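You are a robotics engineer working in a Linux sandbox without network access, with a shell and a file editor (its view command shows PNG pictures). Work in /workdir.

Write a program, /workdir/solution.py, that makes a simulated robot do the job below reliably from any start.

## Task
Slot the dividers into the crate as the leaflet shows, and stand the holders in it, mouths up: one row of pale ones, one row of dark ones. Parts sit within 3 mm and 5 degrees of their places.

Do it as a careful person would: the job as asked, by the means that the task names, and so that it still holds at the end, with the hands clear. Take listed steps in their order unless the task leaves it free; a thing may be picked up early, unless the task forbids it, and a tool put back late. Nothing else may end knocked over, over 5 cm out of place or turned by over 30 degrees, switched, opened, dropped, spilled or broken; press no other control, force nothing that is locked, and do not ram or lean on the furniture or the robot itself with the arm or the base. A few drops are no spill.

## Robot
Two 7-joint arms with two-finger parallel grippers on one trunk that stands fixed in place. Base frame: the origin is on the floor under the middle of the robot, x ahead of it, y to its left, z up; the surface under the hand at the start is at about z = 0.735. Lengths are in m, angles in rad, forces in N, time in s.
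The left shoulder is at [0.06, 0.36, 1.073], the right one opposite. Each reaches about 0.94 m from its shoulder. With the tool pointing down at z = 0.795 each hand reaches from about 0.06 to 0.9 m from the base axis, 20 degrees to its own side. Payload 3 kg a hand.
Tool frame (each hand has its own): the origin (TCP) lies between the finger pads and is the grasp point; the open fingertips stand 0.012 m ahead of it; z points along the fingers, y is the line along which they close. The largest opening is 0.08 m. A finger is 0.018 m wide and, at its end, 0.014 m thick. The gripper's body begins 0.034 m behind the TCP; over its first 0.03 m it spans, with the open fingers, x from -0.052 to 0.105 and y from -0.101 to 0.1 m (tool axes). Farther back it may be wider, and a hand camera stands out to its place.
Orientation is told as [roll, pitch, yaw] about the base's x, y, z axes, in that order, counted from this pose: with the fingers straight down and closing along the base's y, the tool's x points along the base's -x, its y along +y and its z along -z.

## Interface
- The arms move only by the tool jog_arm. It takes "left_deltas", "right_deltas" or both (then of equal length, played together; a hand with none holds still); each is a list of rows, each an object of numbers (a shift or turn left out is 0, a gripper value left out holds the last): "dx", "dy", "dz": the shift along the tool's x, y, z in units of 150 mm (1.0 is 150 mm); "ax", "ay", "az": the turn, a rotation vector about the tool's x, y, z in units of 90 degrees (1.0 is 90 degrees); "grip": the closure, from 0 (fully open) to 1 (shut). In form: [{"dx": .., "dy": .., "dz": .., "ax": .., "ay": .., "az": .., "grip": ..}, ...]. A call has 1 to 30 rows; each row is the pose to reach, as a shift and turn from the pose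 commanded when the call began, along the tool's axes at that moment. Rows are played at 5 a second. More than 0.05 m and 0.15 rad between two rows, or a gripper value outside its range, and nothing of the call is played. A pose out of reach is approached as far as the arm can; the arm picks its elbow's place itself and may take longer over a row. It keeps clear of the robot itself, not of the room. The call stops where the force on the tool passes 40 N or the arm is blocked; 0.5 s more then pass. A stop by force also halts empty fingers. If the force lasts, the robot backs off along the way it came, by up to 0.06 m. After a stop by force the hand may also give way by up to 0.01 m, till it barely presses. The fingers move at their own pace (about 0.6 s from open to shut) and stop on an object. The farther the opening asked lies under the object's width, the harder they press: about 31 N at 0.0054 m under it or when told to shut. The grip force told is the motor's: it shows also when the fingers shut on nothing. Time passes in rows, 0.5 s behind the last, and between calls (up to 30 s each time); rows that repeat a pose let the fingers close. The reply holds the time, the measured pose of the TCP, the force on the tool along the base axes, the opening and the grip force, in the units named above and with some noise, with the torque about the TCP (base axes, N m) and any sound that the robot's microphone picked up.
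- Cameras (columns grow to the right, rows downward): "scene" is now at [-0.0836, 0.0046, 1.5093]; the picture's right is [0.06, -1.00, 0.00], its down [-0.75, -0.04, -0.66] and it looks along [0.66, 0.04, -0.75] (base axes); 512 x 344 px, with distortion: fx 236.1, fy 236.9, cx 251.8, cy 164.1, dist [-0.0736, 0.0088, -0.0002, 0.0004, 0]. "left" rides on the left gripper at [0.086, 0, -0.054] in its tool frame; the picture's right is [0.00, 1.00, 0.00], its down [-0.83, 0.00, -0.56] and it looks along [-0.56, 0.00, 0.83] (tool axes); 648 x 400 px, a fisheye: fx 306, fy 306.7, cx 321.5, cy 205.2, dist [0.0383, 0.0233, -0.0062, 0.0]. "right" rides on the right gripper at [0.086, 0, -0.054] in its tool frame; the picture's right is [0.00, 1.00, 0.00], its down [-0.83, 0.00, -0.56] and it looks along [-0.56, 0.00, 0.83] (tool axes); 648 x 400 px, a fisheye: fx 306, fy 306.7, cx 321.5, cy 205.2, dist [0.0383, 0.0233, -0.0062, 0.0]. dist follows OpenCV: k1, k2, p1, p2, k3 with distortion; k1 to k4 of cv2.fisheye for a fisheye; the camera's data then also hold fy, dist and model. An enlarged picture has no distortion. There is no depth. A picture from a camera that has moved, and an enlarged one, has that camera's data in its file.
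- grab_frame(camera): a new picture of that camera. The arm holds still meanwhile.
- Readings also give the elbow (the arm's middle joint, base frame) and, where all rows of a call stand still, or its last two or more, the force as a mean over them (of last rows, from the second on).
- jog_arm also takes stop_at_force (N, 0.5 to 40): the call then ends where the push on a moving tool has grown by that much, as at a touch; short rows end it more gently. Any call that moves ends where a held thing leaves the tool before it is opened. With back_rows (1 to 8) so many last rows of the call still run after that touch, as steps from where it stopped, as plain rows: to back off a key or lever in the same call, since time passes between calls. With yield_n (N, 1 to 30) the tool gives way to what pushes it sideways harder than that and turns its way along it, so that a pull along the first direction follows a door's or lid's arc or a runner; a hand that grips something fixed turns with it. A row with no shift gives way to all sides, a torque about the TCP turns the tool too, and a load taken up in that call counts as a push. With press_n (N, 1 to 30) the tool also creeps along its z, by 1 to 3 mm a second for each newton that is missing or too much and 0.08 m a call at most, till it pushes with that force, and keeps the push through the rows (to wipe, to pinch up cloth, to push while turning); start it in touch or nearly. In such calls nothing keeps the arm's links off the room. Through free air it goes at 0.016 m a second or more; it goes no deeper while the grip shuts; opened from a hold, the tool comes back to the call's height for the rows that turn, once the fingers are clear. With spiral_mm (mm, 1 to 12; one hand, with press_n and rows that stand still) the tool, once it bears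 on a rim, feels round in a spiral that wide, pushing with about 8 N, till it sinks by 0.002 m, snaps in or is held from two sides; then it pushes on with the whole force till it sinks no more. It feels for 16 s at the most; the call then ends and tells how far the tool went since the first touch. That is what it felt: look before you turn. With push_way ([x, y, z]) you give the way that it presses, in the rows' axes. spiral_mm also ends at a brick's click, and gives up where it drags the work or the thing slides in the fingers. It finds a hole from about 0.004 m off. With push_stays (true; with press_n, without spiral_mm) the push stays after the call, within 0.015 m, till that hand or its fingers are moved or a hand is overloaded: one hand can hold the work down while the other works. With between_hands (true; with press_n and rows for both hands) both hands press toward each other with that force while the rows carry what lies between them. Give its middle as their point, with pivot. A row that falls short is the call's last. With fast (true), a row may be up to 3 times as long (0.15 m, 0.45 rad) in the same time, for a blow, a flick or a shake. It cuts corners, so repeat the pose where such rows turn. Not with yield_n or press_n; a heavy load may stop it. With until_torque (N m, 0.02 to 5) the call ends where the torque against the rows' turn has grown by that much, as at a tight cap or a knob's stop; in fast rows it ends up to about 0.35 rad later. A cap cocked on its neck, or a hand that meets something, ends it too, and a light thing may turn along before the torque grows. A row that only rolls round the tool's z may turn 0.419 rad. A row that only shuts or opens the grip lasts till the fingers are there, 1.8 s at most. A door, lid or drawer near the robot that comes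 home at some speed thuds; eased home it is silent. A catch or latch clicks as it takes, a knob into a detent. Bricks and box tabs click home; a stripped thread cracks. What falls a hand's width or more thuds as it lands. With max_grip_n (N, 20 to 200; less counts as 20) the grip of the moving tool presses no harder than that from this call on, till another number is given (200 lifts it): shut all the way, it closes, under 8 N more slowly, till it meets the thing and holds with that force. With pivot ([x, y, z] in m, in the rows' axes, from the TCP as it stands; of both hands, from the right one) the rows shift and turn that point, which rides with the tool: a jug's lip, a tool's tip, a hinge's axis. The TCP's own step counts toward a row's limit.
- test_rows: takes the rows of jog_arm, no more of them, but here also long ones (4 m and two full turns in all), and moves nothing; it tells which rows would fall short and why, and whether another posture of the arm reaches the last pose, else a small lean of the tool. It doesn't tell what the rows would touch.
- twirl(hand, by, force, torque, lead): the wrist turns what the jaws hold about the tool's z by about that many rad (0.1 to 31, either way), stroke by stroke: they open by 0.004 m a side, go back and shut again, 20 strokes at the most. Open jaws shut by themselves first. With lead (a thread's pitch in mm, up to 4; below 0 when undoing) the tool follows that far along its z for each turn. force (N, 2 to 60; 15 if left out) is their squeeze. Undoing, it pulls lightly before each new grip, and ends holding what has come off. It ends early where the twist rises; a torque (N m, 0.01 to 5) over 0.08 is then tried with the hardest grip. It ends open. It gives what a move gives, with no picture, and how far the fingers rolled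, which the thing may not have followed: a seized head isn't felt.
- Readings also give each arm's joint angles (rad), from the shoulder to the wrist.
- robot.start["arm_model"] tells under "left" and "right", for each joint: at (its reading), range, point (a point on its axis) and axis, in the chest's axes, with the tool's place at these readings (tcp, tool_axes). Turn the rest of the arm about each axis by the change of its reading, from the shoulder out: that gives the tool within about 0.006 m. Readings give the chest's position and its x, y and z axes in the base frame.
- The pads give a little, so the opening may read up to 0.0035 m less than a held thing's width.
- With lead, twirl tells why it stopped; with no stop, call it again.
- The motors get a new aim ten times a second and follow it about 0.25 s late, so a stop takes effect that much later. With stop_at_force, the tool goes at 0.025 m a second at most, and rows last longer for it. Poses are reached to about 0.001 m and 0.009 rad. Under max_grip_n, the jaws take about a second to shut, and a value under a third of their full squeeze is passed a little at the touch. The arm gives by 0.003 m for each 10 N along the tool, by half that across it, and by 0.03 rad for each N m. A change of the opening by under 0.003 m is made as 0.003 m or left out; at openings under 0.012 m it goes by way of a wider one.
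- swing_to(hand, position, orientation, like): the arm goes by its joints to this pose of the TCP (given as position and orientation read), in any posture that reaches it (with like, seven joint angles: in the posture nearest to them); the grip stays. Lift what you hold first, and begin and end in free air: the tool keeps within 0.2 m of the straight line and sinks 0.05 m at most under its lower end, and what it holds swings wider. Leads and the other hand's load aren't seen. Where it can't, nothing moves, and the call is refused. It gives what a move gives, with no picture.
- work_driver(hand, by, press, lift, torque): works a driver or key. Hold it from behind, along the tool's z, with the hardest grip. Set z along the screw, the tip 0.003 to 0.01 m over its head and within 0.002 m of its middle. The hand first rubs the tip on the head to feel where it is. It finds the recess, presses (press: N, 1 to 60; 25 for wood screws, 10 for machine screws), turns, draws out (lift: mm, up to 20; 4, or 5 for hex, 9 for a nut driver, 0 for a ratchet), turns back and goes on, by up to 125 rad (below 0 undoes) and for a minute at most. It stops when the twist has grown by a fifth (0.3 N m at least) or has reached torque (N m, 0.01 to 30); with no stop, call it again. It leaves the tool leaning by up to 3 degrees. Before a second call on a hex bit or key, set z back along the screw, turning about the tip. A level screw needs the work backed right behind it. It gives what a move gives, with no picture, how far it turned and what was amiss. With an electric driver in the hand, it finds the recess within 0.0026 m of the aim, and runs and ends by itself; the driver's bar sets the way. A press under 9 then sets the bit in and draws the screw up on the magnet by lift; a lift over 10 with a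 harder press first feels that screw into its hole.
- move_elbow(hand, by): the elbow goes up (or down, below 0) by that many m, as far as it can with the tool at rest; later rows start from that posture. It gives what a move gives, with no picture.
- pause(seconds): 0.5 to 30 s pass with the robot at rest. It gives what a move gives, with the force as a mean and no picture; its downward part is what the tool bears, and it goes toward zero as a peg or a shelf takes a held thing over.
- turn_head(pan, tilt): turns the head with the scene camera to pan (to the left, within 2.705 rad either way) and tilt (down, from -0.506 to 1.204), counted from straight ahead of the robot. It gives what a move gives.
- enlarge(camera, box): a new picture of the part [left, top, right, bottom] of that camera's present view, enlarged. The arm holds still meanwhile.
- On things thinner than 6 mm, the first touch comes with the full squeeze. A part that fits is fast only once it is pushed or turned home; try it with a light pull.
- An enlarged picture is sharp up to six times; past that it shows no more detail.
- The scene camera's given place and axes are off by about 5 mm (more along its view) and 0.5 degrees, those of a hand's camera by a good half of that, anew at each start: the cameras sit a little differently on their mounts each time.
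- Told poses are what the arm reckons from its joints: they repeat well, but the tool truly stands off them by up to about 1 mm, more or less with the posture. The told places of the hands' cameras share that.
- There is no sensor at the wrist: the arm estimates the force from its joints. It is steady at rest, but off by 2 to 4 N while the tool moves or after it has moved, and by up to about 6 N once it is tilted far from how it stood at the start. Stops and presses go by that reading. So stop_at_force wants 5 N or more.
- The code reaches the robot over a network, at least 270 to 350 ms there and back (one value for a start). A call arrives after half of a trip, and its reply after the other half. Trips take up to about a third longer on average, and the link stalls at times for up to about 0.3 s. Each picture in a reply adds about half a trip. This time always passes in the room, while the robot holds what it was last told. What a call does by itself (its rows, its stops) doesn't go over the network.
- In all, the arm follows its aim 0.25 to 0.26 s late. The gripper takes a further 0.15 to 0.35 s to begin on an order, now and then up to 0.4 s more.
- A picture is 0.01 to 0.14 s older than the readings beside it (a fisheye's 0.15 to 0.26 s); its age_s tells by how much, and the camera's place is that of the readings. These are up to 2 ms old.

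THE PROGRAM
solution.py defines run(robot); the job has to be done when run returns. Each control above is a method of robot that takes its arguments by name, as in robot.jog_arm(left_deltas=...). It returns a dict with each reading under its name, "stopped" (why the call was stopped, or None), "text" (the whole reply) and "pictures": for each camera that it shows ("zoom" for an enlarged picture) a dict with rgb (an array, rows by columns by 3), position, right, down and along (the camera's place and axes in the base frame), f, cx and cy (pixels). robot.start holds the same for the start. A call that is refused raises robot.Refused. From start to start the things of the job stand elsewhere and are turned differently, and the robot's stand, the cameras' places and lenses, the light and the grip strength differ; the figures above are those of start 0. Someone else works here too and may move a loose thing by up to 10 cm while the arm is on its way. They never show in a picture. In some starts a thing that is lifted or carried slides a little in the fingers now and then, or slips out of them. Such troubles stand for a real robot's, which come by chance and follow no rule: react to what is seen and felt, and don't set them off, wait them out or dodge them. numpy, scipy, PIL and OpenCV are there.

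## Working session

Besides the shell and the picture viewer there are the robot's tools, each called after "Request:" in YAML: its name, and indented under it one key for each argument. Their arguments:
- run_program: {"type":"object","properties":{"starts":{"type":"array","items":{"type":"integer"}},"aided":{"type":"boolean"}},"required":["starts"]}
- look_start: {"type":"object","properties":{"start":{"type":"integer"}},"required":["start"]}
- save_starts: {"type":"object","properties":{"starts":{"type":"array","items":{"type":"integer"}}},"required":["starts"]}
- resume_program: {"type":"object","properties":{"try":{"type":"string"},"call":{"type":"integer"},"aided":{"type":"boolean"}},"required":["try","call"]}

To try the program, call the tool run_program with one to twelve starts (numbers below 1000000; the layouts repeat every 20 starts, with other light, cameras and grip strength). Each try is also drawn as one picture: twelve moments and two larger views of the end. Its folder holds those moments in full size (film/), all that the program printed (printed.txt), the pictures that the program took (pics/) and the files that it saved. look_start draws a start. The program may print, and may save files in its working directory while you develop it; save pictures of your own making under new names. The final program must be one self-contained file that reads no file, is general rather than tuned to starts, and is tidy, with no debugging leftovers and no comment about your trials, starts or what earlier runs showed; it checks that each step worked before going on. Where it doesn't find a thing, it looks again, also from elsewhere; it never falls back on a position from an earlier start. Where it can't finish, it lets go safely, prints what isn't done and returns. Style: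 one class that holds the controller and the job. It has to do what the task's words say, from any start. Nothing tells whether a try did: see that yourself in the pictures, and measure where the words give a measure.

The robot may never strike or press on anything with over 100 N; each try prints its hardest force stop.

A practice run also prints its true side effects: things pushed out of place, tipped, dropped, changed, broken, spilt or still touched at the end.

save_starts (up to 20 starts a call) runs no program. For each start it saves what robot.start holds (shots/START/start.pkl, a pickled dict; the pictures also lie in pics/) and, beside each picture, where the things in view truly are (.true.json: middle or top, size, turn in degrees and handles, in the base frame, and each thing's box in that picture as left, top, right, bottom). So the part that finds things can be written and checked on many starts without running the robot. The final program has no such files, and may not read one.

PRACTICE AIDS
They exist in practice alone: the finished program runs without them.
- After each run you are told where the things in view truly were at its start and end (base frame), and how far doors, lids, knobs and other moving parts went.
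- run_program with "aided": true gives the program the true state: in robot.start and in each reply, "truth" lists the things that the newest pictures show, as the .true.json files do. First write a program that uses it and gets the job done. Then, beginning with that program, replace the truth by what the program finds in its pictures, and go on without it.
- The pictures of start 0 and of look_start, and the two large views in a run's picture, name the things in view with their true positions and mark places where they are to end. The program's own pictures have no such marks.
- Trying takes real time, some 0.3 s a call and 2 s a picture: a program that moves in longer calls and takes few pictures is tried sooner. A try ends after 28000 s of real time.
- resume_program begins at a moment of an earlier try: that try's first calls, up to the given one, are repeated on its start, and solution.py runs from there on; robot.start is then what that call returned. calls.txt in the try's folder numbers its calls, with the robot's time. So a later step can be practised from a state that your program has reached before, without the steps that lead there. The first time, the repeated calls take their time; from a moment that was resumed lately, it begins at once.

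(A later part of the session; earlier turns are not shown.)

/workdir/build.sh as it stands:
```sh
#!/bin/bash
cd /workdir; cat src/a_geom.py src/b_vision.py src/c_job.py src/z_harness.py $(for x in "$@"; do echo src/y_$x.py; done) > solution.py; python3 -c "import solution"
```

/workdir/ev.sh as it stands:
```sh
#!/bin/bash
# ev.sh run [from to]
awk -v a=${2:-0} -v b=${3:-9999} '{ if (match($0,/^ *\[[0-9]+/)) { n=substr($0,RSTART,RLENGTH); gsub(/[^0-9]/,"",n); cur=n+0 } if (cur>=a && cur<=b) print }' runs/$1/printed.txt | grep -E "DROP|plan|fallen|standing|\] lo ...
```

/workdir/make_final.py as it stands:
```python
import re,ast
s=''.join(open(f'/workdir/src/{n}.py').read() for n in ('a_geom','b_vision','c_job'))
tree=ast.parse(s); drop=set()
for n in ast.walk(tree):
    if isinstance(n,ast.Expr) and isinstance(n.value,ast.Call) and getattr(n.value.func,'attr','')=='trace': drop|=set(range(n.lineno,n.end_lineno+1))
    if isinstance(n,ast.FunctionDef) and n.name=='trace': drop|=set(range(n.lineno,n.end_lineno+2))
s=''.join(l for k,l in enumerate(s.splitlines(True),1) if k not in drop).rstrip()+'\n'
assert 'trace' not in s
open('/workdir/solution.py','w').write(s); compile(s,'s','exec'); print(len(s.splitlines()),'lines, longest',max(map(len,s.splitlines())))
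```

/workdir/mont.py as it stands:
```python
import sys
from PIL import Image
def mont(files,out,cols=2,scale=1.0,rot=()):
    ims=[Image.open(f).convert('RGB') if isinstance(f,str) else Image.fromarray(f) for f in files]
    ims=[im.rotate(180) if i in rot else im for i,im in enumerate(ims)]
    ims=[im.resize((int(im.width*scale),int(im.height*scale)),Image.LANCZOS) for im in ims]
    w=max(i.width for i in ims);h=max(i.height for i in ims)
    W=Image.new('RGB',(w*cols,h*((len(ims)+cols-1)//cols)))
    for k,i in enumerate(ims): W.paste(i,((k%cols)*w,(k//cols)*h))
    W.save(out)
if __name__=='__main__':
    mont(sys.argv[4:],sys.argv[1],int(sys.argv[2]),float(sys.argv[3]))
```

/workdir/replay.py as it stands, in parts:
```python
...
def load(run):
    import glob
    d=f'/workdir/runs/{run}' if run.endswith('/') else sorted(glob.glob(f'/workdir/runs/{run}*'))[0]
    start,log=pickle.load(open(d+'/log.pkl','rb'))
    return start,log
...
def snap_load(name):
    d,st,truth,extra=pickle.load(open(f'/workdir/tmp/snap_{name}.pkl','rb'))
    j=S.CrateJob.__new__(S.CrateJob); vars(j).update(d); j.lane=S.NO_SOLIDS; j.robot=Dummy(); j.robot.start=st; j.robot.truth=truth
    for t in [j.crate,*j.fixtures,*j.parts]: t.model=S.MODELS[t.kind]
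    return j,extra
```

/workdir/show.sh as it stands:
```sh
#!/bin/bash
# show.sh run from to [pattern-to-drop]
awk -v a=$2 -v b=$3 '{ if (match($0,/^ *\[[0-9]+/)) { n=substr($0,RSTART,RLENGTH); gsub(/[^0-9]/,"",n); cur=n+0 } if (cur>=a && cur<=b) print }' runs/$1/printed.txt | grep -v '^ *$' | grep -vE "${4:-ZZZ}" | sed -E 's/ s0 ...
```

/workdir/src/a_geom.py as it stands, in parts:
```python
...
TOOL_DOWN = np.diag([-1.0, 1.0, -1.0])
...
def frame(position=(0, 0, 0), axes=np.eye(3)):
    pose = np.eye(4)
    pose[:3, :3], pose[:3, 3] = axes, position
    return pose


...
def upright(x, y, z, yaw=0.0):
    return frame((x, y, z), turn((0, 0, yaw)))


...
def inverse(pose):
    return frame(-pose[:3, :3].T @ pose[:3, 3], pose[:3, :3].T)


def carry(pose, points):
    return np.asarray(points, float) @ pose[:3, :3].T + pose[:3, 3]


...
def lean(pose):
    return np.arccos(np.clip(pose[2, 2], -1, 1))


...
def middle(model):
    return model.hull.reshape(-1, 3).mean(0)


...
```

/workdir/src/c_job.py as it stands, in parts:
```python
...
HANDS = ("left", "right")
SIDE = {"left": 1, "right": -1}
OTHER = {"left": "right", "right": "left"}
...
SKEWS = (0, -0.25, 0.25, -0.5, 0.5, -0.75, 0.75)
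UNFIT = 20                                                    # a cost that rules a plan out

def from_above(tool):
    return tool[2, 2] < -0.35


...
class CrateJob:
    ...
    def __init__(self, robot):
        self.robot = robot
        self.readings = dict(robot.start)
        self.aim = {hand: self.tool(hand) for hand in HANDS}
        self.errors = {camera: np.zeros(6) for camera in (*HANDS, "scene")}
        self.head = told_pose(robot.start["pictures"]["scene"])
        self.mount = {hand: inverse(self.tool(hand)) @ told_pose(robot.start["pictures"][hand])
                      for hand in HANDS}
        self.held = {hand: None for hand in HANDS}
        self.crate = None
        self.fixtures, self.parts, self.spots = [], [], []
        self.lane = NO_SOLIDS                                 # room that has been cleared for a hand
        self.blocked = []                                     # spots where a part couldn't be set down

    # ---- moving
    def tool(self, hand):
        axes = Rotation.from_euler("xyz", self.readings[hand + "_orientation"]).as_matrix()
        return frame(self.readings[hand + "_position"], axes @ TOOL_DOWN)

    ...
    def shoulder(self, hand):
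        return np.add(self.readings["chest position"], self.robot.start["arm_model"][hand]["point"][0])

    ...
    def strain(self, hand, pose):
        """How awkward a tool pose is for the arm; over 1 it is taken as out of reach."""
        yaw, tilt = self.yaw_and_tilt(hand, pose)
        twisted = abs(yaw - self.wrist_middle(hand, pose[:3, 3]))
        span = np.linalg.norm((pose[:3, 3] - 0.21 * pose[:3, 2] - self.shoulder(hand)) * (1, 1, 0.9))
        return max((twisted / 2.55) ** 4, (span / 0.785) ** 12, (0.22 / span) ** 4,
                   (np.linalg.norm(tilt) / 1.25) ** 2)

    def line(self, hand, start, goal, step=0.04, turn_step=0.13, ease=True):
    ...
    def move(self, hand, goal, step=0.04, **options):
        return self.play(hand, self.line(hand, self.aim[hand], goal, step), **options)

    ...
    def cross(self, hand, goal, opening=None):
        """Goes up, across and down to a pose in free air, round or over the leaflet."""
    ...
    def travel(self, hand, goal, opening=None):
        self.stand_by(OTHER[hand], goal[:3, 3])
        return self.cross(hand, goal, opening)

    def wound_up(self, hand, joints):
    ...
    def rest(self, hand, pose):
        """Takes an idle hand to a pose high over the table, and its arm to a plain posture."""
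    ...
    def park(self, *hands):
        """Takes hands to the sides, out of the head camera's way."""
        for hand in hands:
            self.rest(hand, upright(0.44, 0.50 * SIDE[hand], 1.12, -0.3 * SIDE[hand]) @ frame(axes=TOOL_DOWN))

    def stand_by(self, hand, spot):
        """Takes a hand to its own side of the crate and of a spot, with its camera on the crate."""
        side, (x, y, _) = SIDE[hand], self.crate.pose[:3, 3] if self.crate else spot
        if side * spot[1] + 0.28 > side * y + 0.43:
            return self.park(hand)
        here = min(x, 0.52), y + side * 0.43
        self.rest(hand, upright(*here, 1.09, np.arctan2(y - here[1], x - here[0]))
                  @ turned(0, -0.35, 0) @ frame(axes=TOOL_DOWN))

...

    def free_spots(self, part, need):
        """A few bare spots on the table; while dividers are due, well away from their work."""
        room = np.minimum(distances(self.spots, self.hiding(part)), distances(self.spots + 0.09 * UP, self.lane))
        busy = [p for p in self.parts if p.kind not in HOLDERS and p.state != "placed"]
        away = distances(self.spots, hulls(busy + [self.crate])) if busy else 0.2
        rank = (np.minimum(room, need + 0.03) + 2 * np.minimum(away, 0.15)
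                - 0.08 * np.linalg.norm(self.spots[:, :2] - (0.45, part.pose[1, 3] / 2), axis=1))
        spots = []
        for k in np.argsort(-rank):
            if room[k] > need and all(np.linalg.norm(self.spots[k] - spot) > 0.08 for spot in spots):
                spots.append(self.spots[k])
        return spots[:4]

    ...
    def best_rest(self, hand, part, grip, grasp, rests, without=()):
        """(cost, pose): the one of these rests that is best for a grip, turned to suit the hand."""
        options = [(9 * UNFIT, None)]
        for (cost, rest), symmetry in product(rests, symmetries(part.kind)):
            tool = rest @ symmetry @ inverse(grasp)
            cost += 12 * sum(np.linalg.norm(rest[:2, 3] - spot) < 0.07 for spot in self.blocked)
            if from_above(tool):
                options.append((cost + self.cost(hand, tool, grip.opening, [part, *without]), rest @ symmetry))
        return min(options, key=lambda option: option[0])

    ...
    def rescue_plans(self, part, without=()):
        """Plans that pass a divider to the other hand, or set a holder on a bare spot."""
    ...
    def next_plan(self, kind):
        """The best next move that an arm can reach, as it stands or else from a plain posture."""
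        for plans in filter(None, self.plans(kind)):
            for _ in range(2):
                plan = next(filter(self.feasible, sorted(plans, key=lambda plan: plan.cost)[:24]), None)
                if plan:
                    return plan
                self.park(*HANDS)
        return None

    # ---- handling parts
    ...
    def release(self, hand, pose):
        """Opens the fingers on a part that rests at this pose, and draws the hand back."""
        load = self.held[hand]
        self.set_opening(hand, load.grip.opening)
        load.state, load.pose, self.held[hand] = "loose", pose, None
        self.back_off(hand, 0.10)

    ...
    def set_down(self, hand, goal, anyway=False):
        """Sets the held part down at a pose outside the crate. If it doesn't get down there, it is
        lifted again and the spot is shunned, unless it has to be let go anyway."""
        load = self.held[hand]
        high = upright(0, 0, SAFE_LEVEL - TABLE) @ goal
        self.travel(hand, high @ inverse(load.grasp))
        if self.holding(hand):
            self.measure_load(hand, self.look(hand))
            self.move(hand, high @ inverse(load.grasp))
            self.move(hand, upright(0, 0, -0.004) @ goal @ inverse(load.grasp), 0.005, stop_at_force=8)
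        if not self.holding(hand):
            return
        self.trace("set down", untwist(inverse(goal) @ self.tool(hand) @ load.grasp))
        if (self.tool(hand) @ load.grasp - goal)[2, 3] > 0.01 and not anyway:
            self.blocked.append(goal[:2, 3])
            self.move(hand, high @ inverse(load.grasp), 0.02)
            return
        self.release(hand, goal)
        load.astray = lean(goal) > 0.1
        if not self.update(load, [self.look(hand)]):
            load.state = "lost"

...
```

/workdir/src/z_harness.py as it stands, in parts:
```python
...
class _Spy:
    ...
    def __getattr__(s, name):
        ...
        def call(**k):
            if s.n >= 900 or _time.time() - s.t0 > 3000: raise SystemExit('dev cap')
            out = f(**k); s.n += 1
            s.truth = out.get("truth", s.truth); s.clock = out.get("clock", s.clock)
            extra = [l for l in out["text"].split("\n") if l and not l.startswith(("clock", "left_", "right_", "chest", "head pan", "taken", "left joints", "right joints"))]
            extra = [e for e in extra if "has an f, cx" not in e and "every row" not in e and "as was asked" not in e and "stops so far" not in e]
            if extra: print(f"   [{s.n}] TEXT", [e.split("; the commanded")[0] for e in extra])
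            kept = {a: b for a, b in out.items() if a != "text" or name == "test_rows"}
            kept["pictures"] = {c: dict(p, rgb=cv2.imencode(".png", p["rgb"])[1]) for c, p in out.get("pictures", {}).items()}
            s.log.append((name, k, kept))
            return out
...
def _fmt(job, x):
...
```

```bash
cd /workdir && cat t35.py t24.py; W=220 ./show.sh 028_start1 500 530 "fits|crate|update (dark|pale.*l0.0)" | head -30; python3 t35.py 028_start1 503 520 left
```

```text
from replay import *
run,a,b,hand=sys.argv[1],int(sys.argv[2]),int(sys.argv[3]),sys.argv[4]
start,log=load(run+'/')
j=S.CrateJob.__new__(S.CrateJob); j.robot=Dummy(); j.robot.start=start; j.readings=dict(start)
for k,(name,kw,rep) in enumerate(log[:b],1):
    if name!='test_rows': j.readings.update({x:y for x,y in rep.items() if x!='pictures'})
    if k<a: continue
    if name=='test_rows':
        if hand+'_deltas' not in kw: continue
        print(k,'TEST',rep['text'][:0])
        for i,r in enumerate(kw[hand+'_deltas'],1):
            p=j.tool(hand)@S.twist(np.array([r[x] for x in('dx','dy','dz','ax','ay','az')])*np.repeat((0.15,np.pi/2),3))
            yaw,tilt=j.yaw_and_tilt(hand,p)
            print('    ',i,p[:3,3].round(3),'z',p[:3,2].round(2),'tw %.2f strain %.2f'%(yaw-j.wrist_middle(hand,p[:3,3]),j.strain(hand,p)))
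    elif hand+'_deltas' in kw or kw.get('hand')==hand:
        p=j.tool(hand); yaw,tilt=j.yaw_and_tilt(hand,p)
        print(k,name,p[:3,3].round(3),'tw %.2f'%(yaw-j.wrist_middle(hand,p[:3,3])),np.round(j.readings[hand+'_joint angles'],2),np.round(j.readings[hand+'_elbow'],2))
from replay import *
import time
for name in sys.argv[1:]:
    j,_=snap_load(name)
    ALONE=True
    for p in [p for p in j.parts if p.astray and p.state=='loose']:
        print('==',name,p.kind,S.carry(p.pose,S.middle(p.model)).round(3),'x',p.pose[:3,0].round(2),'z',p.pose[:3,2].round(2),[q.kind for q in j.parts if q.state=='loose' and not q.astray and q.kind in('long','short')])
        keep=j.parts
        j.parts=[q for q in j.parts if q is p or q.kind!=p.kind or q.state!='loose']
        t=time.time()
        for k,pl in enumerate(j.plans(p.kind)):
            if pl:
                q=min(pl,key=lambda q:q.cost)
                print('  stage',k,len(pl),q.hand,q.part.kind,round(q.cost,1),S._fmt(j,q.grip),'tool',q.tools[0][:3,3].round(3),q.tools[0][:3,2].round(2),'to',q.tools[1][:3,3].round(3),round(time.time()-t),'s',flush=True)
        j.parts=keep
   [500] TEXT ['right hand would fall short: row 4,5,6,7,8,9,10,11,12,13 (row 4: the arm would meet the other arm; short by 0.146 m and 0.122 rad; another posture of the arm reaches the last pose)']
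[502] plan pale(0.382,0.353,0.766 y-177.8 l87.1 err 1.1,0.4,-0.5 1.2d t87) left 9.5430 grip[[7.0,0.0,88.0] z[-1.0,0.0,-0.0] w66 sk0.0]
[505] update pale(0.382,0.353,0.766 y-177.8 l87.1 err 1.1,0.4,-0.5 1.2d t87) 0.58 m[-0.0,-0.8,0.1,-3.7,-2.2,-7.7]
[507] descended 0.0003
[508] gripped pale(0.382,0.354,0.767 y173.8 l87.0 err 1.0,0.9,-0.4 -6.2d t87) 0.06 0.0665
[513] load pale( err 1.2,0.5,0.6 0.6d t87) 0.72 m[-0.5,0.1,-1.1,1.2,2.9,-2.8]
   [516] TEXT ['stop3 on the tool passed its limit at 40 N (the readings are from after the stop)']
[516] set down m[1.0,-0.4,1.6,-6.2,-0.5,-1.2]
[519] update pale(0.383,0.360,0.767 y-0.0 l87.2 err 2.0,0.5,-0.2 -0.0d t87) 0.80 m[-0.3,-0.8,1.6,-6.4,2.0,3.2]
   [521] TEXT ['right hand would fall short: row 3,4,5,6,7,8,9,10,11,12 (row 3: the arm would meet the other arm; short by 0.004 m and 0.017 rad; another posture of the arm reaches the last pose)']
   [522] TEXT ['right hand would fall short: row 3,4,5,6,7,8,9 (row 3: the arm would meet the other arm; short by 0.011 m and 0.035 rad; another posture of the arm reaches the last pose)']
   [523] TEXT ['right hand would fall short: row 4,5,6,7,8 (row 4: the arm would meet the other arm; short by 0.166 m and 0.419 rad; another posture of the arm reaches the last pose)']
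   [524] TEXT ['right hand would fall short: row 3,4,5,6,7,8,9,10 (row 3: the arm would meet the other arm; short by 0.036 m and 0.105 rad; another posture of the arm reaches the last pose)']
   [525] TEXT ['right hand would fall short: row 3,4,5,6,8,9,10,11,12 (row 3: the arm would meet the other arm; short by 0.113 m and 0.227 rad; another posture of the arm reaches the last pose)']
   [526] TEXT ['right hand would fall short: row 4,5,6,7,8 (row 4: the arm would meet the other arm; short by 0.117 m and 0.279 rad; another posture of the arm reaches the last pose)']
   [527] TEXT ['right hand would fall short: row 3,4,5,6,7,8,9,10 (row 3: the arm would meet the other arm; short by 0.04 m and 0.105 rad; another posture of the arm reaches the last pose)']
   [528] TEXT ['right hand would fall short: row 3,4,5,6,7,8,9,10,11,12 (row 3: the arm would meet the other arm; short by 0.061 m and 0.122 rad; another posture of the arm reaches the last pose)']
   [529] TEXT ['right hand would fall short: row 3,4,5,6,7,8,9,11,12 (row 3: the arm would meet the other arm; short by 0.063 m and 0.157 rad; another posture of the arm reaches the last pose)']
   [530] TEXT ['right hand would fall short: row 3,4,5,6,7,9,10,11 (row 3: the arm would meet the other arm; short by 0.132 m and 0.262 rad; another posture of the arm reaches the last pose)']
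503 jog_arm [0.358 0.353 0.883] tw 0.82 [-0.85 -0.58  1.1   2.96  0.85  0.73 -0.54] [0.02 0.2  1.36]
506 jog_arm [0.358 0.353 0.874] tw 0.82 [-0.87 -0.54  1.13  2.96  0.85  0.68 -0.54] [0.03 0.21 1.36]
507 jog_arm [0.353 0.353 0.775] tw 0.82 [-2.05 -0.31  2.39  2.86  1.18  0.24 -0.81] [0.18 0.25 1.35]
508 jog_arm [0.353 0.353 0.775] tw 0.82 [-2.05 -0.31  2.39  2.86  1.19  0.24 -0.81] [0.18 0.25 1.36]
509 jog_arm [0.353 0.353 0.835] tw 0.83 [-1.03 -0.31  1.3   2.97  0.8   0.43 -0.49] [0.09 0.25 1.38]
510 jog_arm [0.354 0.361 0.921] tw 0.78 [-0.76 -0.72  0.93  2.95  0.74  0.88 -0.53] [-0.02  0.19  1.34]
514 jog_arm [0.354 0.361 0.92 ] tw 0.77 [-0.76 -0.72  0.94  2.96  0.76  0.88 -0.55] [-0.02  0.19  1.34]
515 jog_arm [0.353 0.36  0.779] tw 0.78 [-2.19 -0.25  2.48  2.89  1.04  0.19 -0.75] [0.18 0.27 1.36]
516 jog_arm [0.352 0.361 0.775] tw 0.77 [-2.19 -0.28  2.49  2.88  1.12  0.2  -0.82] [0.19 0.27 1.36]
517 jog_arm [0.352 0.36  0.775] tw 0.77 [-2.19 -0.28  2.49  2.88  1.12  0.2  -0.81] [0.19 0.27 1.36]
518 jog_arm [0.357 0.36  0.875] tw 0.78 [-0.85 -0.51  1.08  2.96  0.8   0.65 -0.55] [0.03 0.22 1.37]
520 jog_arm [0.44  0.501 1.12 ] tw 0.13 [-1.06 -0.59  0.61  2.41  0.34  1.25 -0.95] [0.04 0.23 1.37]
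```

```bash
cd /workdir && W=200 ./show.sh 028_start14 100 150 "fits|\] crate|TEXT" | head -40; python3 t35.py 028_start14 100 124 left | grep -v "^     "; python3 t35.py 028_start14 60 124 right | grep -v "^     " | tail -8
```

```text
[106] plan short(0.591,-0.260,0.772 y-0.0 l0.0 err 0.6,-0.4,0.0 -0.0d t0) left 7.7911 grip[[-56.0,0.0,49.0] z[0.0,0.0,-1.0] w6 sk0]
[109] update short(0.591,-0.260,0.772 y-0.0 l0.0 err 0.6,-0.4,0.0 -0.0d t0) 0.86 m[-0.3,0.0,0.0,-1.0,-0.0,-0.1]
[111] descended 0.0006
[112] gripped short(0.590,-0.260,0.772 y-0.0 l0.0 err 0.3,-0.4,0.0 -0.0d t1) 0.00 0.0060
[128] load short( err 0.2,0.4,1.0 -0.1d t0) 0.70 m[0.2,-0.0,-0.5,0.1,-2.0,1.5]
[131] set down m[-0.1,0.1,0.9,3.9,2.0,0.1]
[134] update short(0.590,-0.150,0.772 y179.9 l0.0 err 0.1,-0.1,0.0 -0.1d t0) 0.89 m[-1.0,-0.2,-0.1,-0.4,0.0,-0.3]
[137] plan short(0.591,-0.150,0.772 y179.9 l0.0 err 1.0,0.1,0.0 -0.1d t0) right 3.6512 grip[[-20.0,0.0,49.0] z[0.0,0.0,-1.0] w6 sk0]
[140] update short(0.591,-0.150,0.772 y179.9 l0.0 err 1.0,0.1,0.0 -0.1d t0) 0.83 m[0.5,-1.3,0.0,0.3,0.0,1.7]
[142] descended 0.0018
[143] gripped short(0.591,-0.149,0.772 y-180.0 l0.0 err 0.5,0.4,0.0 0.0d t1) 0.00 0.0060
[149] load short( err -0.0,0.2,0.2 -0.1d t1) 0.80 m[0.8,0.0,-0.2,-0.8,6.0,-0.5]
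[149] off m[2.4,1.6,1.6]
106 TEST 
107 jog_arm [ 0.534 -0.261  0.892] tw 1.70 [ 0.62  1.06  0.55  0.98 -0.51  1.22  1.1 ] [0.29 0.14 1.17]
110 jog_arm [ 0.534 -0.261  0.827] tw 1.70 [ 0.64  1.16  0.52  0.97 -0.52  1.13  1.11] [0.29 0.14 1.14]
111 jog_arm [ 0.534 -0.261  0.792] tw 1.70 [ 0.66  1.22  0.5   0.94 -0.53  1.09  1.1 ] [0.29 0.13 1.11]
112 jog_arm [ 0.534 -0.26   0.792] tw 1.70 [ 0.66  1.22  0.5   0.94 -0.53  1.09  1.1 ] [0.29 0.13 1.11]
113 jog_arm [ 0.534 -0.261  0.853] tw 1.70 [ 0.62  1.12  0.56  0.99 -0.55  1.17  1.12] [0.29 0.14 1.15]
115 jog_arm [ 0.534 -0.261  0.861] tw 1.70 [ 0.62  1.11  0.56  0.99 -0.54  1.18  1.12] [0.29 0.14 1.15]
116 jog_arm [ 0.534 -0.261  0.866] tw 1.70 [ 0.59  1.12  0.63  0.98 -0.61  1.2   1.13] [0.29 0.15 1.15]
117 jog_arm [ 0.534 -0.261  0.866] tw 1.70 [ 0.59  1.12  0.63  0.98 -0.61  1.2   1.13] [0.29 0.15 1.15]
118 jog_arm [ 0.534 -0.261  0.866] tw 1.70 [ 0.59  1.12  0.63  0.98 -0.61  1.2   1.13] [0.29 0.15 1.15]
119 jog_arm [ 0.534 -0.261  0.866] tw 1.70 [ 0.59  1.12  0.63  0.98 -0.61  1.2   1.13] [0.29 0.15 1.15]
120 jog_arm [ 0.534 -0.261  0.866] tw 1.70 [ 0.59  1.12  0.63  0.98 -0.61  1.2   1.13] [0.29 0.15 1.15]
121 jog_arm [ 0.534 -0.261  0.866] tw 1.70 [ 0.59  1.12  0.63  0.98 -0.61  1.2   1.13] [0.29 0.15 1.15]
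122 jog_arm [ 0.534 -0.261  0.866] tw 1.70 [ 0.59  1.12  0.63  0.98 -0.61  1.2   1.13] [0.29 0.15 1.15]
124 jog_arm [ 0.637 -0.158  0.937] tw -1.38 [ 0.25  1.13  0.96  0.99 -0.86  1.37 -1.86] [0.34 0.22 1.17]
100 TEST 
101 TEST 
102 TEST 
103 TEST 
104 TEST 
105 jog_arm [ 0.44  -0.501  1.12 ] tw -0.13 [ 0.13 -0.52 -0.42  2.42 -0.22  1.21 -0.47] [-0.03 -0.4   1.38]
114 jog_arm [ 0.52  -0.319  1.09 ] tw 0.58 [ 0.68 -0.38 -0.65  2.38  0.14  1.01 -1.47] [ 0.05 -0.43  1.39]
123 jog_arm [ 0.44 -0.5   1.12] tw -0.13 [ 0.12 -0.52 -0.41  2.41 -0.21  1.22 -0.47] [-0.03 -0.4   1.38]
```

```bash
cd /workdir && grep -c "meet the other arm" runs/02[2-5]_*/printed.txt | grep -v ":0"; grep -h "meet the other arm" runs/02[2-5]_*/printed.txt | cut -c1-150 | head -20
```

```text
runs/022_start53/printed.txt:10
runs/025_start55/printed.txt:4
   [400] TEXT ['right hand would fall short: row 5, 10, 11, 12, 13, 14 (row 5: the arm would meet the other arm; short by 0.018 m and 0.07 rad; anothe
   [401] TEXT ['right hand would fall short: row 6, 10, 11, 12, 13, 14 (row 6: the arm would meet the other arm; short by 0.11 m and 0.419 rad; anothe
   [402] TEXT ['right hand would fall short: row 6, 10, 11, 12, 13, 14 (row 6: the arm would meet the other arm; short by 0.121 m and 0.489 rad; anoth
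   [403] TEXT ['right hand would fall short: row 8, 9, 10, 11, 12 (row 8: the arm would meet the other arm; short by 0.005 m and 0.244 rad; another po
   [404] TEXT ['right hand would fall short: row 9, 10 (row 9: the arm would meet the other arm; short by 0.003 m and 0.122 rad; another posture of th
   [405] TEXT ['right hand would fall short: row 6, 7, 10, 11, 12, 13, 14, 15 (row 6: the arm would meet the other arm; short by 0.141 m and 0.576 rad
   [406] TEXT ['right hand would fall short: row 6, 7, 8, 10, 11, 12, 13, 14, 15 (row 6: the arm would meet the other arm; short by 0.137 m and 0.576 
   [407] TEXT ['right hand would fall short: row 7, 8, 9, 10, 11, 12 (row 7: the arm would meet the other arm; short by 0.006 m and 0.297 rad; another
   [408] TEXT ['right hand would fall short: row 9, 10 (row 9: the arm would meet the other arm; short by 0.005 m and 0.262 rad; another posture of th
   [409] TEXT ['right hand would fall short: row 3, 9, 10, 11, 12 (row 3: the arm would meet the other arm; short by 0.019 m and 0.017 rad; another po
   [338] TEXT ['right hand would fall short: row 3, 4, 5, 6 (row 3: the arm would meet the other arm; short by 0.047 m and 0.052 rad; another posture 
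   [347] TEXT ['right hand would fall short: row 3, 4, 5, 6 (row 3: the arm would meet the other arm; short by 0.047 m and 0.052 rad; another posture 
   [419] TEXT ['right hand would fall short: row 3, 4, 5, 6 (row 3: the arm would meet the other arm; short by 0.045 m and 0.052 rad; another posture 
   [428] TEXT ['right hand would fall short: row 3, 4, 5, 6 (row 3: the arm would meet the other arm; short by 0.045 m and 0.052 rad; another posture 
```

```bash
cd /workdir && W=170 ./ev.sh 028_start1 520 810 | head -30; W=200 ./show.sh 028_start14 99 105 "fits|\] crate"; W=200 ./show.sh 028_start1 686 728 "fits|\] crate|would fall|update (dark|pale.*l0.0)"
```

```text
[531] plan pale(0.381,0.360,0.767 y3.5 l87.1 t87) left 9.4 grip[[7,0,60] z[-1,0,-0] w64 sk0]
[545] set down m[1.3,-0.1,-1,2,-3.8,-1.3]
[568] fallen pale(0.382,0.368,0.766 y175.3 l87.3 t87) fit[s0.69 n950]
[580] plan pale(0.382,0.368,0.766 y175.3 l87.3 t87) left 9.4 grip[[7,0,60] z[-1,0,-0] w64 sk0]
[594] set down m[0.6,-0.3,1,-5,5.4,1.5]
[609] plan pale(0.382,0.361,0.767 y-0.8 l87.1 t87) left 9.4 grip[[7,0,60] z[-1,0,-0] w64 sk0]
[623] set down m[1.1,0.4,-0.3,2,-5.9,-2]
[638] plan pale(0.383,0.361,0.767 y-0.3 l87.1 t87) left 9.4 grip[[7,0,60] z[-1,0,-0] w64 sk0]
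[652] set down m[0.9,0.3,0.5,0.8,0.5,-1.3]
[675] fallen pale(0.381,0.353,0.766 y-179.4 l87.1 t87) fit[s0.71 n946]
[687] plan pale(0.381,0.353,0.766 y-179.4 l87.1 t87) left 9.5 grip[[7,0,88] z[-1,0,-0] w66 sk0]
[701] set down m[0.7,0.3,0,1,4.3,0.5]
[716] plan pale(0.382,0.357,0.766 y-5 l86.6 t87) left 9.5 grip[[7,0,88] z[-1,0,-0] w66 sk0]
   [724] TEXT ['heard: thud','stop 6 (left hand): the held thing left the tool']
[724] lost pale(0.381,0.356,0.911 y-4.2 l87.1 t0) 0.0178
   [725] TEXT ['heard: thud,thud']
DEV CAP
real 3026 cpu 674 calls 808
[99] check short(0.556,0.037,0.772 y-12.2 l0.0 err -0.1,1.2,0.0 -0.2d t0) fit[s0.91 n79] m[0.0,0.1,0.0,0.0,0.0,1.8]
   [100] TEXT ['right hand would fall short: row 8,9 (row 8: joint 7 at its end (1 is at the shoulder); short by 0.031 m and 0.995 rad; another posture of the arm reaches the last pose)']
   [101] TEXT ['right hand would fall short: row 8,9 (row 8: joint 7 at its end (1 is at the shoulder); short by 0.012 m and 1.047 rad; another posture of the arm reaches the last pose)']
   [102] TEXT ['right hand would fall short: row 8,9 (row 8: joint 7 at its end (1 is at the shoulder); short by 0.012 m and 0.995 rad; another posture of the arm reaches the last pose)']
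   [103] TEXT ['right hand would fall short: row 8,9 (row 8: joint 7 at its end (1 is at the shoulder); short by 0.03 m and 0.977 rad; another posture of the arm reaches the last pose)']
   [104] TEXT ['right hand would fall short: row 8,9 (row 8: joint 7 at its end (1 is at the shoulder); short by 0.012 m and 0.977 rad; another posture of the arm reaches the last pose)']
[687] plan pale(0.381,0.353,0.766 y-179.4 l87.1 err 0.4,0.4,-0.7 0.6d t87) left 9.5433 grip[[7.0,0.0,88.0] z[-1.0,0.0,-0.0] w66 sk0.0]
[690] update pale(0.381,0.353,0.766 y-179.4 l87.1 err 0.4,0.4,-0.7 0.6d t87) 0.56 m[0.0,-0.6,0.0,-2.8,-2.7,-6.5]
[692] descended 0.0009
[693] gripped pale(0.381,0.354,0.766 y173.7 l86.9 err 0.4,0.9,-0.5 -7.3d t87) 0.06 0.0665
[698] load pale( err 1.2,0.6,0.2 2.3d t84) 0.73 m[-0.0,0.1,-0.6,4.4,39.6,3.0]
[701] set down m[0.7,0.3,0.0,1.0,4.3,0.5]
[704] update pale(0.383,0.360,0.767 y-0.0 l87.2 err 3.0,4.5,-0.2 -2.0d t87) 0.74 m[-1.1,-2.6,1.3,20.8,9.9,-5.2]
[716] plan pale(0.382,0.357,0.766 y-5.0 l86.6 err 1.7,0.6,-0.7 -7.0d t87) left 9.5372 grip[[7.0,0.0,88.0] z[-1.0,0.0,-0.0] w66 sk0.0]
[719] update pale(0.382,0.357,0.766 y-5.0 l86.6 err 1.7,0.6,-0.7 -7.0d t87) 0.75 m[0.3,0.5,0.4,9.2,-5.3,1.2]
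[721] descended 0.0004
[722] gripped pale(0.381,0.357,0.766 y-4.3 l86.9 err 1.2,0.6,-0.7 -6.3d t87) 0.06 0.0665
   [724] TEXT ['heard: thud','stopped in row 6 (left hand): the held thing left the tool']
[724] lost pale(0.381,0.356,0.911 y-4.2 l87.1 err -169.3,130.0,108.6 -15.2d t0) 0.0178
   TRUTH [('bare ',[0.105,0.368,0.104],129.0,105)]
   [725] TEXT ['heard: thud,thud']
```

```bash
cd /workdir && python3 t35.py 028_start14 96 101 right; grep -c "joint 7 at its end" runs/02[2-5]_*/printed.txt | grep -v ":0"; python3 - <<'EOF'
import pickle,numpy as np
st,log=pickle.load(open('/workdir/runs/028_start14/log.pkl','rb'))
print(st['arm_model']['right']['range'])
EOF
```

```text
97 jog_arm [0.576 0.032 0.792] tw 1.50 [ 0.72  0.7  -0.07  1.81  0.08  0.63 -2.34] [ 0.27 -0.19  1.26]
98 jog_arm [0.576 0.032 0.889] tw 1.50 [ 0.7   0.52 -0.06  1.83  0.05  0.79 -2.31] [ 0.24 -0.22  1.31]
100 TEST 
     1 [ 0.569 -0.041  0.889] z [ 0.  0. -1.] tw 0.85 strain 0.04
     2 [ 0.561 -0.114  0.89 ] z [ 0.  0. -1.] tw 0.22 strain 0.02
     3 [ 0.553 -0.187  0.891] z [ 0.  0. -1.] tw -0.39 strain 0.03
     4 [ 0.545 -0.26   0.891] z [ 0.  0. -1.] tw -0.99 strain 0.04
     5 [ 0.546 -0.26   0.791] z [ 0.  0. -1.] tw -0.99 strain 0.04
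     6 [ 0.545 -0.261  0.931] z [ 0.  0. -1.] tw -0.99 strain 0.04
     7 [ 0.536 -0.07   0.932] z [ 0.  0. -1.] tw -1.44 strain 0.10
     8 [0.528 0.121 0.932] z [ 0.  0. -1.] tw -1.80 strain 0.25
     9 [0.528 0.121 0.792] z [ 0.  0. -1.] tw -1.80 strain 0.25
101 TEST 
     1 [ 0.61  -0.205  0.891] z [ 0.  0. -1.] tw 2.08 strain 0.44
     2 [ 0.61  -0.205  0.791] z [ 0.  0. -1.] tw 2.08 strain 0.44
     3 [ 0.61  -0.205  0.931] z [ 0.  0. -1.] tw 2.08 strain 0.44
     4 [ 0.598 -0.141  0.932] z [ 0.  0. -1.] tw 1.30 strain 0.07
     5 [ 0.587 -0.077  0.932] z [ 0.  0. -1.] tw 0.52 strain 0.04
     6 [ 0.575 -0.013  0.932] z [ 0.  0. -1.] tw -0.25 strain 0.06
     7 [0.564 0.051 0.932] z [ 0.  0. -1.] tw -1.01 strain 0.11
     8 [0.552 0.115 0.932] z [ 0.  0. -1.] tw -1.77 strain 0.23
     9 [0.553 0.116 0.792] z [ 0.  0. -1.] tw -1.77 strain 0.23
runs/022_start52/printed.txt:4
runs/022_start53/printed.txt:2
runs/023_start14/printed.txt:3
runs/023_start25/printed.txt:4
runs/024_start14/printed.txt:2
runs/025_start54/printed.txt:2
runs/025_start55/printed.txt:2
runs/025_start62/printed.txt:6
[[-2.86234, 2.86234], [-1.72788, 1.72788], [-2.86234, 2.86234], [0.10472, 3.03687], [-2.86234, 2.86234], [-0.57596, 3.12414], [-3.64774, 2.07694]]
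```

```bash
cd /workdir && cp src/c_job.py tmp/c_job_before_shun.py && python3 - <<'EOF'
p = "src/c_job.py"; s = open(p).read()
def rep(a, b):
    global s
    assert s.count(a) == 1, (s.count(a), a)
    s = s.replace(a, b)
rep('''UNFIT = 20   ''', '''PARKING = {hand: upright(0.44, 0.50 * SIDE[hand], 1.12, -0.3 * SIDE[hand]) @ frame(axes=TOOL_DOWN) for hand in HANDS}
UNFIT = 20   ''')
rep('''            self.rest(hand, upright(0.44, 0.50 * SIDE[hand], 1.12, -0.3 * SIDE[hand]) @ frame(axes=TOOL_DOWN))
''', '''            self.rest(hand, PARKING[hand])
''')
rep('''        span = np.linalg.norm((pose[:3, 3] - 0.21 * pose[:3, 2] - self.shoulder(hand)) * (1, 1, 0.9))
        return max((twisted / 2.55) ** 4, (span / 0.785) ** 12, (0.22 / span) ** 4,
                   (np.linalg.norm(tilt) / 1.25) ** 2)
''', '''        wrist = pose[:3, 3] - 0.21 * pose[:3, 2]
        span = np.linalg.norm((wrist - self.shoulder(hand)) * (1, 1, 0.9))
        apart = max(np.linalg.norm((wrist - PARKING[OTHER[hand]][:3, 3])[:2]), 0.1)
        return max((twisted / 2.55) ** 4, (span / 0.785) ** 12, (0.22 / span) ** 4, (0.21 / apart) ** 8,
                   (np.linalg.norm(tilt) / 1.25) ** 2)
''')
rep('''        self.stand_by(OTHER[hand], goal[:3, 3])
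        return self.cross(hand, goal, opening)
''', '''        """Crosses to a pose. The other hand makes room, and then looks on if it can."""
        self.stand_by(OTHER[hand], goal[:3, 3])
        arrived = self.cross(hand, goal, opening)
        self.stand_by(OTHER[hand], goal[:3, 3])
        return arrived
''')
rep('''        """Takes a hand to its own side of the crate and of a spot, with its camera on the crate."""
        side, (x, y, _) = SIDE[hand], self.crate.pose[:3, 3] if self.crate else spot
        if side * spot[1] + 0.28 > side * y + 0.43:
''', '''        """Takes a hand to its own side of the crate, with its camera on the crate; or parks it, if
        the other hand is on that side or is bound for a spot there."""
        side, (x, y, _) = SIDE[hand], self.crate.pose[:3, 3] if self.crate else spot
        if max(side * (spot[1] - y), side * (self.aim[OTHER[hand]][1, 3] - y)) > 0.15:
''')
rep('''        self.blocked = []                                     # spots where a part couldn't be set down
''', '''        self.shunned = []                                     # spots where no part is to be left again
''')
rep('''            cost += 12 * sum(np.linalg.norm(rest[:2, 3] - spot) < 0.07 for spot in self.blocked)
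            if from_above(tool):
''', '''            if from_above(tool):
                cost += 6 * self.dislike(rest[:3, 3])
''')
rep('''    def free_spots(self, part, need):
''', '''    def dislike(self, points):
        return sum(np.linalg.norm(points[..., :2] - spot[:2], axis=-1) < 0.07 for spot in self.shunned)

    def free_spots(self, part, need):
''')
rep('''        rank = (np.minimum(room, need + 0.03) + 2 * np.minimum(away, 0.15)
''', '''        rank = (np.minimum(room, need + 0.03) + 2 * np.minimum(away, 0.15) - 0.1 * self.dislike(self.spots)
''')
rep('''        if (self.tool(hand) @ load.grasp - goal)[2, 3] > 0.01 and not anyway:
            self.blocked.append(goal[:2, 3])
            self.move(hand, high @ inverse(load.grasp), 0.02)
            return
        self.release(hand, goal)
        load.astray = lean(goal) > 0.1
''', '''        blocked, load.astray = (self.tool(hand) @ load.grasp - goal)[2, 3] > 0.01, lean(goal) > 0.1
        if blocked or load.astray:
            self.shunned.append(carry(goal, middle(load.model)))
        if blocked and not anyway:
            self.move(hand, high @ inverse(load.grasp), 0.02)
            return
        self.release(hand, goal)
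''')
rep('''        """Sets the held part down at a pose outside the crate. If it doesn't get down there, it is
        lifted again and the spot is shunned, unless it has to be let go anyway."""
''', '''        """Sets the held part down at a pose outside the crate. If it doesn't get down there, it is
        lifted again, unless it has to be let go anyway. Such a spot isn't used again, and neither is
        one where a part is left lying: the next move from there may turn out to be out of reach."""
''')
rep('''                cost += 6 * self.dislike(rest[:3, 3])
''', '''                cost += 6 * self.dislike(carry(rest, middle(part.model)))
''')
rep('''        """The best next move that an arm can reach, as it stands or else from a plain posture."""
        for plans in filter(None, self.plans(kind)):
            for _ in range(2):
                plan = next(filter(self.feasible, sorted(plans, key=lambda plan: plan.cost)[:24]), None)
                if plan:
                    return plan
                self.park(*HANDS)
        return None
''', '''        """The best next move that an arm can reach: one of the very best as it stands, or else any
        from a plain posture."""
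        for plans in filter(None, self.plans(kind)):
            plans.sort(key=lambda plan: plan.cost)
            for choice in ([plan for plan in plans[:8] if plan.cost < plans[0].cost + 2], plans[:24]):
                plan = next(filter(self.feasible, choice), None)
                if plan:
                    return plan
                self.park(*HANDS)
        return None
''')
open(p, "w").write(s)
EOF
./build.sh snap; cat replay.py | head -60; for k in 285 313 334; do cp runs/028_start1/snap_$k.pkl tmp/snap_1_$k.pkl; done
```

```text
"""Offline replay: runs the current code against a logged run as long as the call names agree."""
import pickle, sys, cv2, numpy as np, importlib
np.set_printoptions(precision=4,suppress=True,linewidth=200)
import solution as S
from mont import mont
def load(run):
    import glob
    d=f'/workdir/runs/{run}' if run.endswith('/') else sorted(glob.glob(f'/workdir/runs/{run}*'))[0]
    start,log=pickle.load(open(d+'/log.pkl','rb'))
    return start,log
def decoded(reply):
    r=dict(reply); r.setdefault('text','')
    r['pictures']={k:dict(p,rgb=cv2.imdecode(p['rgb'],1) if p['rgb'].ndim<3 else p['rgb']) for k,p in reply['pictures'].items()}
    return r
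class End(Exception): pass
class Fake:
    class Refused(Exception): pass
    def __init__(s,run,upto=10**9):
        s.start,s.log=load(run); s.k=0; s.upto=upto
    def __getattr__(s,name):
        def call(**kw):
            if s.k>=min(len(s.log),s.upto) or s.log[s.k][0]!=name: raise End((s.k,name))
            s.k+=1
            return decoded(s.log[s.k-1][2])
        return call
def job(run,upto=10**9):
    return S.CrateJob(S._Spy(Fake(run,upto)))
def draw(view,items,scale=2,others=np.zeros((0,8,3))):
    im=cv2.resize(view.lens['rgb'],None,fx=scale,fy=scale,interpolation=cv2.INTER_CUBIC)
    for model,pose in items:
        P=S.carry(pose,model.points); s=S.in_sight(view,P,np.vstack([S.carry(pose,model.solids),others]))
        for u,v in (S.project(view,P[s])+0.5)*scale-0.5: cv2.circle(im,(int(round(u*16)),int(round(v*16))),14,(0,255,255),-1,cv2.LINE_AA,4)
    return im
def views_of(case):
    out=[]
    for v in case['views']:
        w=S.make_view(v['camera'],dict(v['pic'],rgb=cv2.imdecode(v['pic']['rgb'],1)),v['error'])
        w.hands,w.tool,w.opening,w.told=v['hands'],v['tool'],v['opening'],v['told']; out.append(w)
    return out
def cases(run): return pickle.load(open(f'/workdir/runs/{run}/cases.pkl','rb'))
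def snap_save(j,name,extra=None):
    d={k:v for k,v in vars(j).items() if k!='robot'}
    st=dict(j.robot.start)
    pickle.dump((d,st,j.robot.truth,extra),open(f'/workdir/tmp/snap_{name}.pkl','wb'))
class Dummy:
    class Refused(Exception): pass
    n=0; clock=0
def snap_load(name):
    d,st,truth,extra=pickle.load(open(f'/workdir/tmp/snap_{name}.pkl','rb'))
    j=S.CrateJob.__new__(S.CrateJob); vars(j).update(d); j.lane=S.NO_SOLIDS; j.robot=Dummy(); j.robot.start=st; j.robot.truth=truth
    for t in [j.crate,*j.fixtures,*j.parts]: t.model=S.MODELS[t.kind]
    return j,extra
```

```bash
cd /workdir && sed -i 's/j.lane=S.NO_SOLIDS;/j.lane=S.NO_SOLIDS; j.shunned=getattr(j,"shunned",[]);/' replay.py && cat > t48.py <<'EOF'
from replay import *
import time
for name in sys.argv[1:]:
    j,_=snap_load(name)
    for p in [p for p in j.parts if p.astray and p.state=='loose']:
        print('==',name,p.kind,S.carry(p.pose,S.middle(p.model)).round(3),'z',p.pose[:3,2].round(2))
        t=time.time()
        pl=sorted(j.rescue_plans(p),key=lambda q:q.cost)
        for q in pl[:3]:
            print('  ',len(pl),q.hand,round(q.cost,1),S._fmt(j,q.grip),'tool',q.tools[0][:3,3].round(3),q.tools[0][:3,2].round(2),'to',q.tools[1][:3,3].round(3),'lean',round(np.degrees(S.lean(q.goal))),round(time.time()-t),'s',flush=True)
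        if pl and S.lean(pl[0].goal)>0.1:
            p.pose=pl[0].goal; j.shunned.append(S.carry(p.pose,S.middle(p.model)))
            pl=sorted(j.rescue_plans(p),key=lambda q:q.cost)
            for q in pl[:2]:
                print('    then',len(pl),q.hand,round(q.cost,1),S._fmt(j,q.grip),'tool',q.tools[0][:3,3].round(3),q.tools[0][:3,2].round(2),'to',q.tools[1][:3,3].round(3),q.tools[1][:3,2].round(2),'lean',round(np.degrees(S.lean(q.goal))),flush=True)
EOF
export OPENBLAS_NUM_THREADS=1; (python3 t48.py 1_285 1_334 > tmp/a.txt 2>&1 &) ; python3 t48.py 1_313; sleep 15; cat tmp/a.txt
```

```text
== 1_313 pale [ 0.599 -0.119  0.785] z [-0.24  0.97 -0.06]
   8 right 10.2 grip[[23.0, 0.0, 60.0] z[-1.0, 0.0, -0.0] w64 sk0.0] tool [ 0.589 -0.119  0.806] [ 0.4   0.04 -0.92] to [ 0.423 -0.36   0.79 ] lean 87 0 s
   8 right 10.3 grip[[23.0, 0.0, 88.0] z[-1.0, 0.0, -0.0] w66 sk0.0] tool [ 0.583 -0.092  0.804] [ 0.4   0.04 -0.92] to [ 0.443 -0.379  0.791] lean 87 0 s
   8 right 10.3 grip[[7.0, 0.0, 88.0] z[-1.0, 0.0, -0.0] w66 sk0.0] tool [ 0.589 -0.091  0.789] [ 0.4   0.04 -0.92] to [ 0.444 -0.38   0.775] lean 87 0 s
    then 10 right 2.7 grip[[12.0, 0.0, 100.0] z[-0.71, 0.0, -0.71] w68 sk0.0] tool [ 0.452 -0.388  0.781] [-0.47  0.47 -0.74] to [ 0.435 -0.12   0.835] [-0.71  0.   -0.71] lean 0
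    then 10 right 2.8 grip[[22.0, 0.0, 92.0] z[-0.57, 0.0, -0.82] w67 sk0.0] tool [ 0.446 -0.382  0.791] [-0.56  0.56 -0.61] to [ 0.446 -0.12   0.827] [-0.57  0.   -0.82] lean 0
== 1_285 pale [ 0.598 -0.121  0.785] z [-0.26  0.96 -0.07]
   8 right 10.2 grip[[7.0, 0.0, 88.0] z[-1.0, 0.0, -0.0] w66 sk0.0] tool [ 0.588 -0.093  0.789] [ 0.38  0.03 -0.92] to [ 0.444 -0.38   0.775] lean 87 0 s
   8 right 10.2 grip[[23.0, 0.0, 88.0] z[-1.0, 0.0, -0.0] w66 sk0.0] tool [ 0.582 -0.093  0.804] [ 0.38  0.03 -0.92] to [ 0.443 -0.379  0.791] lean 87 0 s
   8 right 10.2 grip[[23.0, 0.0, 60.0] z[-1.0, 0.0, -0.0] w64 sk0.0] tool [ 0.589 -0.12   0.806] [ 0.38  0.03 -0.92] to [ 0.423 -0.36   0.79 ] lean 87 0 s
    then 10 right 2.7 grip[[12.0, 0.0, 100.0] z[-0.71, 0.0, -0.71] w68 sk0.0] tool [ 0.452 -0.388  0.781] [-0.47  0.47 -0.74] to [ 0.435 -0.12   0.835] [-0.71  0.   -0.71] lean 0
    then 10 right 2.8 grip[[22.0, 0.0, 92.0] z[-0.57, 0.0, -0.82] w67 sk0.0] tool [ 0.446 -0.382  0.791] [-0.56  0.56 -0.61] to [ 0.446 -0.12   0.827] [-0.57  0.   -0.82] lean 0
== 1_334 pale [0.383 0.359 0.767] z [-1.   -0.    0.05]
   21 right 3.4 grip[[22.0, 0.0, 92.0] z[-0.57, 0.0, -0.82] w67 sk0.0] tool [0.351 0.359 0.791] [ 0.79  0.   -0.62] to [0.427 0.345 0.827] lean 0 1 s
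   21 right 3.4 grip[[9.0, 0.0, 101.0] z[-0.57, 0.0, -0.82] w68 sk0.0] tool [0.341 0.359 0.778] [ 0.79  0.   -0.62] to [0.437 0.354 0.836] lean 0 1 s
   21 right 3.6 grip[[12.0, 0.0, 100.0] z[-0.71, 0.0, -0.71] w68 sk0.0] tool [0.342 0.359 0.781] [ 0.67  0.   -0.74] to [0.434 0.352 0.835] lean 0 1 s
```

```bash
cd /workdir && python3 - <<'EOF'
p = "src/c_job.py"; s = open(p).read()
def rep(a, b):
    global s
    assert s.count(a) == 1, (s.count(a), a)
    s = s.replace(a, b)
rep('''PARKING = {hand: upright(0.44, 0.50 * SIDE[hand], 1.12, -0.3 * SIDE[hand]) @ frame(axes=TOOL_DOWN) for hand in HANDS}
''', '')
rep('''            self.rest(hand, PARKING[hand])
''', '''            self.rest(hand, upright(0.44, 0.50 * SIDE[hand], 1.12, -0.3 * SIDE[hand]) @ frame(axes=TOOL_DOWN))
''')
rep('''        apart = max(np.linalg.norm((wrist - PARKING[OTHER[hand]][:3, 3])[:2]), 0.1)
        return max((twisted / 2.55) ** 4, (span / 0.785) ** 12, (0.22 / span) ** 4, (0.21 / apart) ** 8,
''', '''        across = max(0, -SIDE[hand] * wrist[1])               # toward the other arm
        return max((twisted / 2.55) ** 4, (span / 0.785) ** 12, (0.22 / span) ** 4, (across / 0.3) ** 12,
''')
open(p, "w").write(s)
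EOF
./build.sh snap; export OPENBLAS_NUM_THREADS=1; python3 t48.py 1_334; ls tmp/snap_* | wc -l; ls runs/02[2-5]*/snap_* | wc -l
```

```text
== 1_334 pale [0.383 0.359 0.767] z [-1.   -0.    0.05]
   10 left 9.6 grip[[7.0, 0.0, 88.0] z[-1.0, 0.0, -0.0] w66 sk0.0] tool [0.354 0.359 0.775] [-0.05 -0.   -1.  ] to [0.544 0.541 0.775] lean 87 0 s
   10 left 9.8 grip[[7.0, 0.0, 88.0] z[-1.0, 0.0, -0.0] w66 sk0.0] tool [0.354 0.359 0.775] [-0.05 -0.   -1.  ] to [0.544 0.541 0.775] lean 87 0 s
   10 left 9.8 grip[[7.0, 0.0, 60.0] z[-1.0, 0.0, -0.0] w64 sk0.0] tool [0.382 0.359 0.773] [-0.05 -0.   -1.  ] to [0.383 0.44  0.774] lean 87 0 s
    then 12 left 3.0 grip[[14.0, 0.0, 98.0] z[-0.82, 0.0, -0.57] w67 sk0.0] tool [0.55  0.548 0.783] [-0.38 -0.38 -0.85] to [0.433 0.35  0.833] [ 0.58  0.58 -0.57] lean 0
    then 12 left 3.0 grip[[12.0, 0.0, 100.0] z[-0.71, 0.0, -0.71] w68 sk0.0] tool [0.552 0.549 0.781] [-0.47 -0.47 -0.74] to [0.434 0.352 0.835] [ 0.5   0.5  -0.71] lean 0
64
113
```

```bash
cd /workdir && sed -i 's/s.t0 > 3000/s.t0 > 2500/' src/z_harness.py && python3 make_final.py && python3 lint.py; ./build.sh snap; grep -h "^real" runs/025_*/printed.txt
```

```text
1874 lines, longest 119
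unused def __init__
[] False
real 1776 cpu 102 calls 419
real 1678 cpu 197 calls 485
real 2916 cpu 937 calls 477
real 1617 cpu 95 calls 399
real 1591 cpu 94 calls 391
real 1872 cpu 104 calls 467
real 2082 cpu 244 calls 486
real 1589 cpu 91 calls 376
real 1775 cpu 100 calls 427
real 3002 cpu 565 calls 643
```

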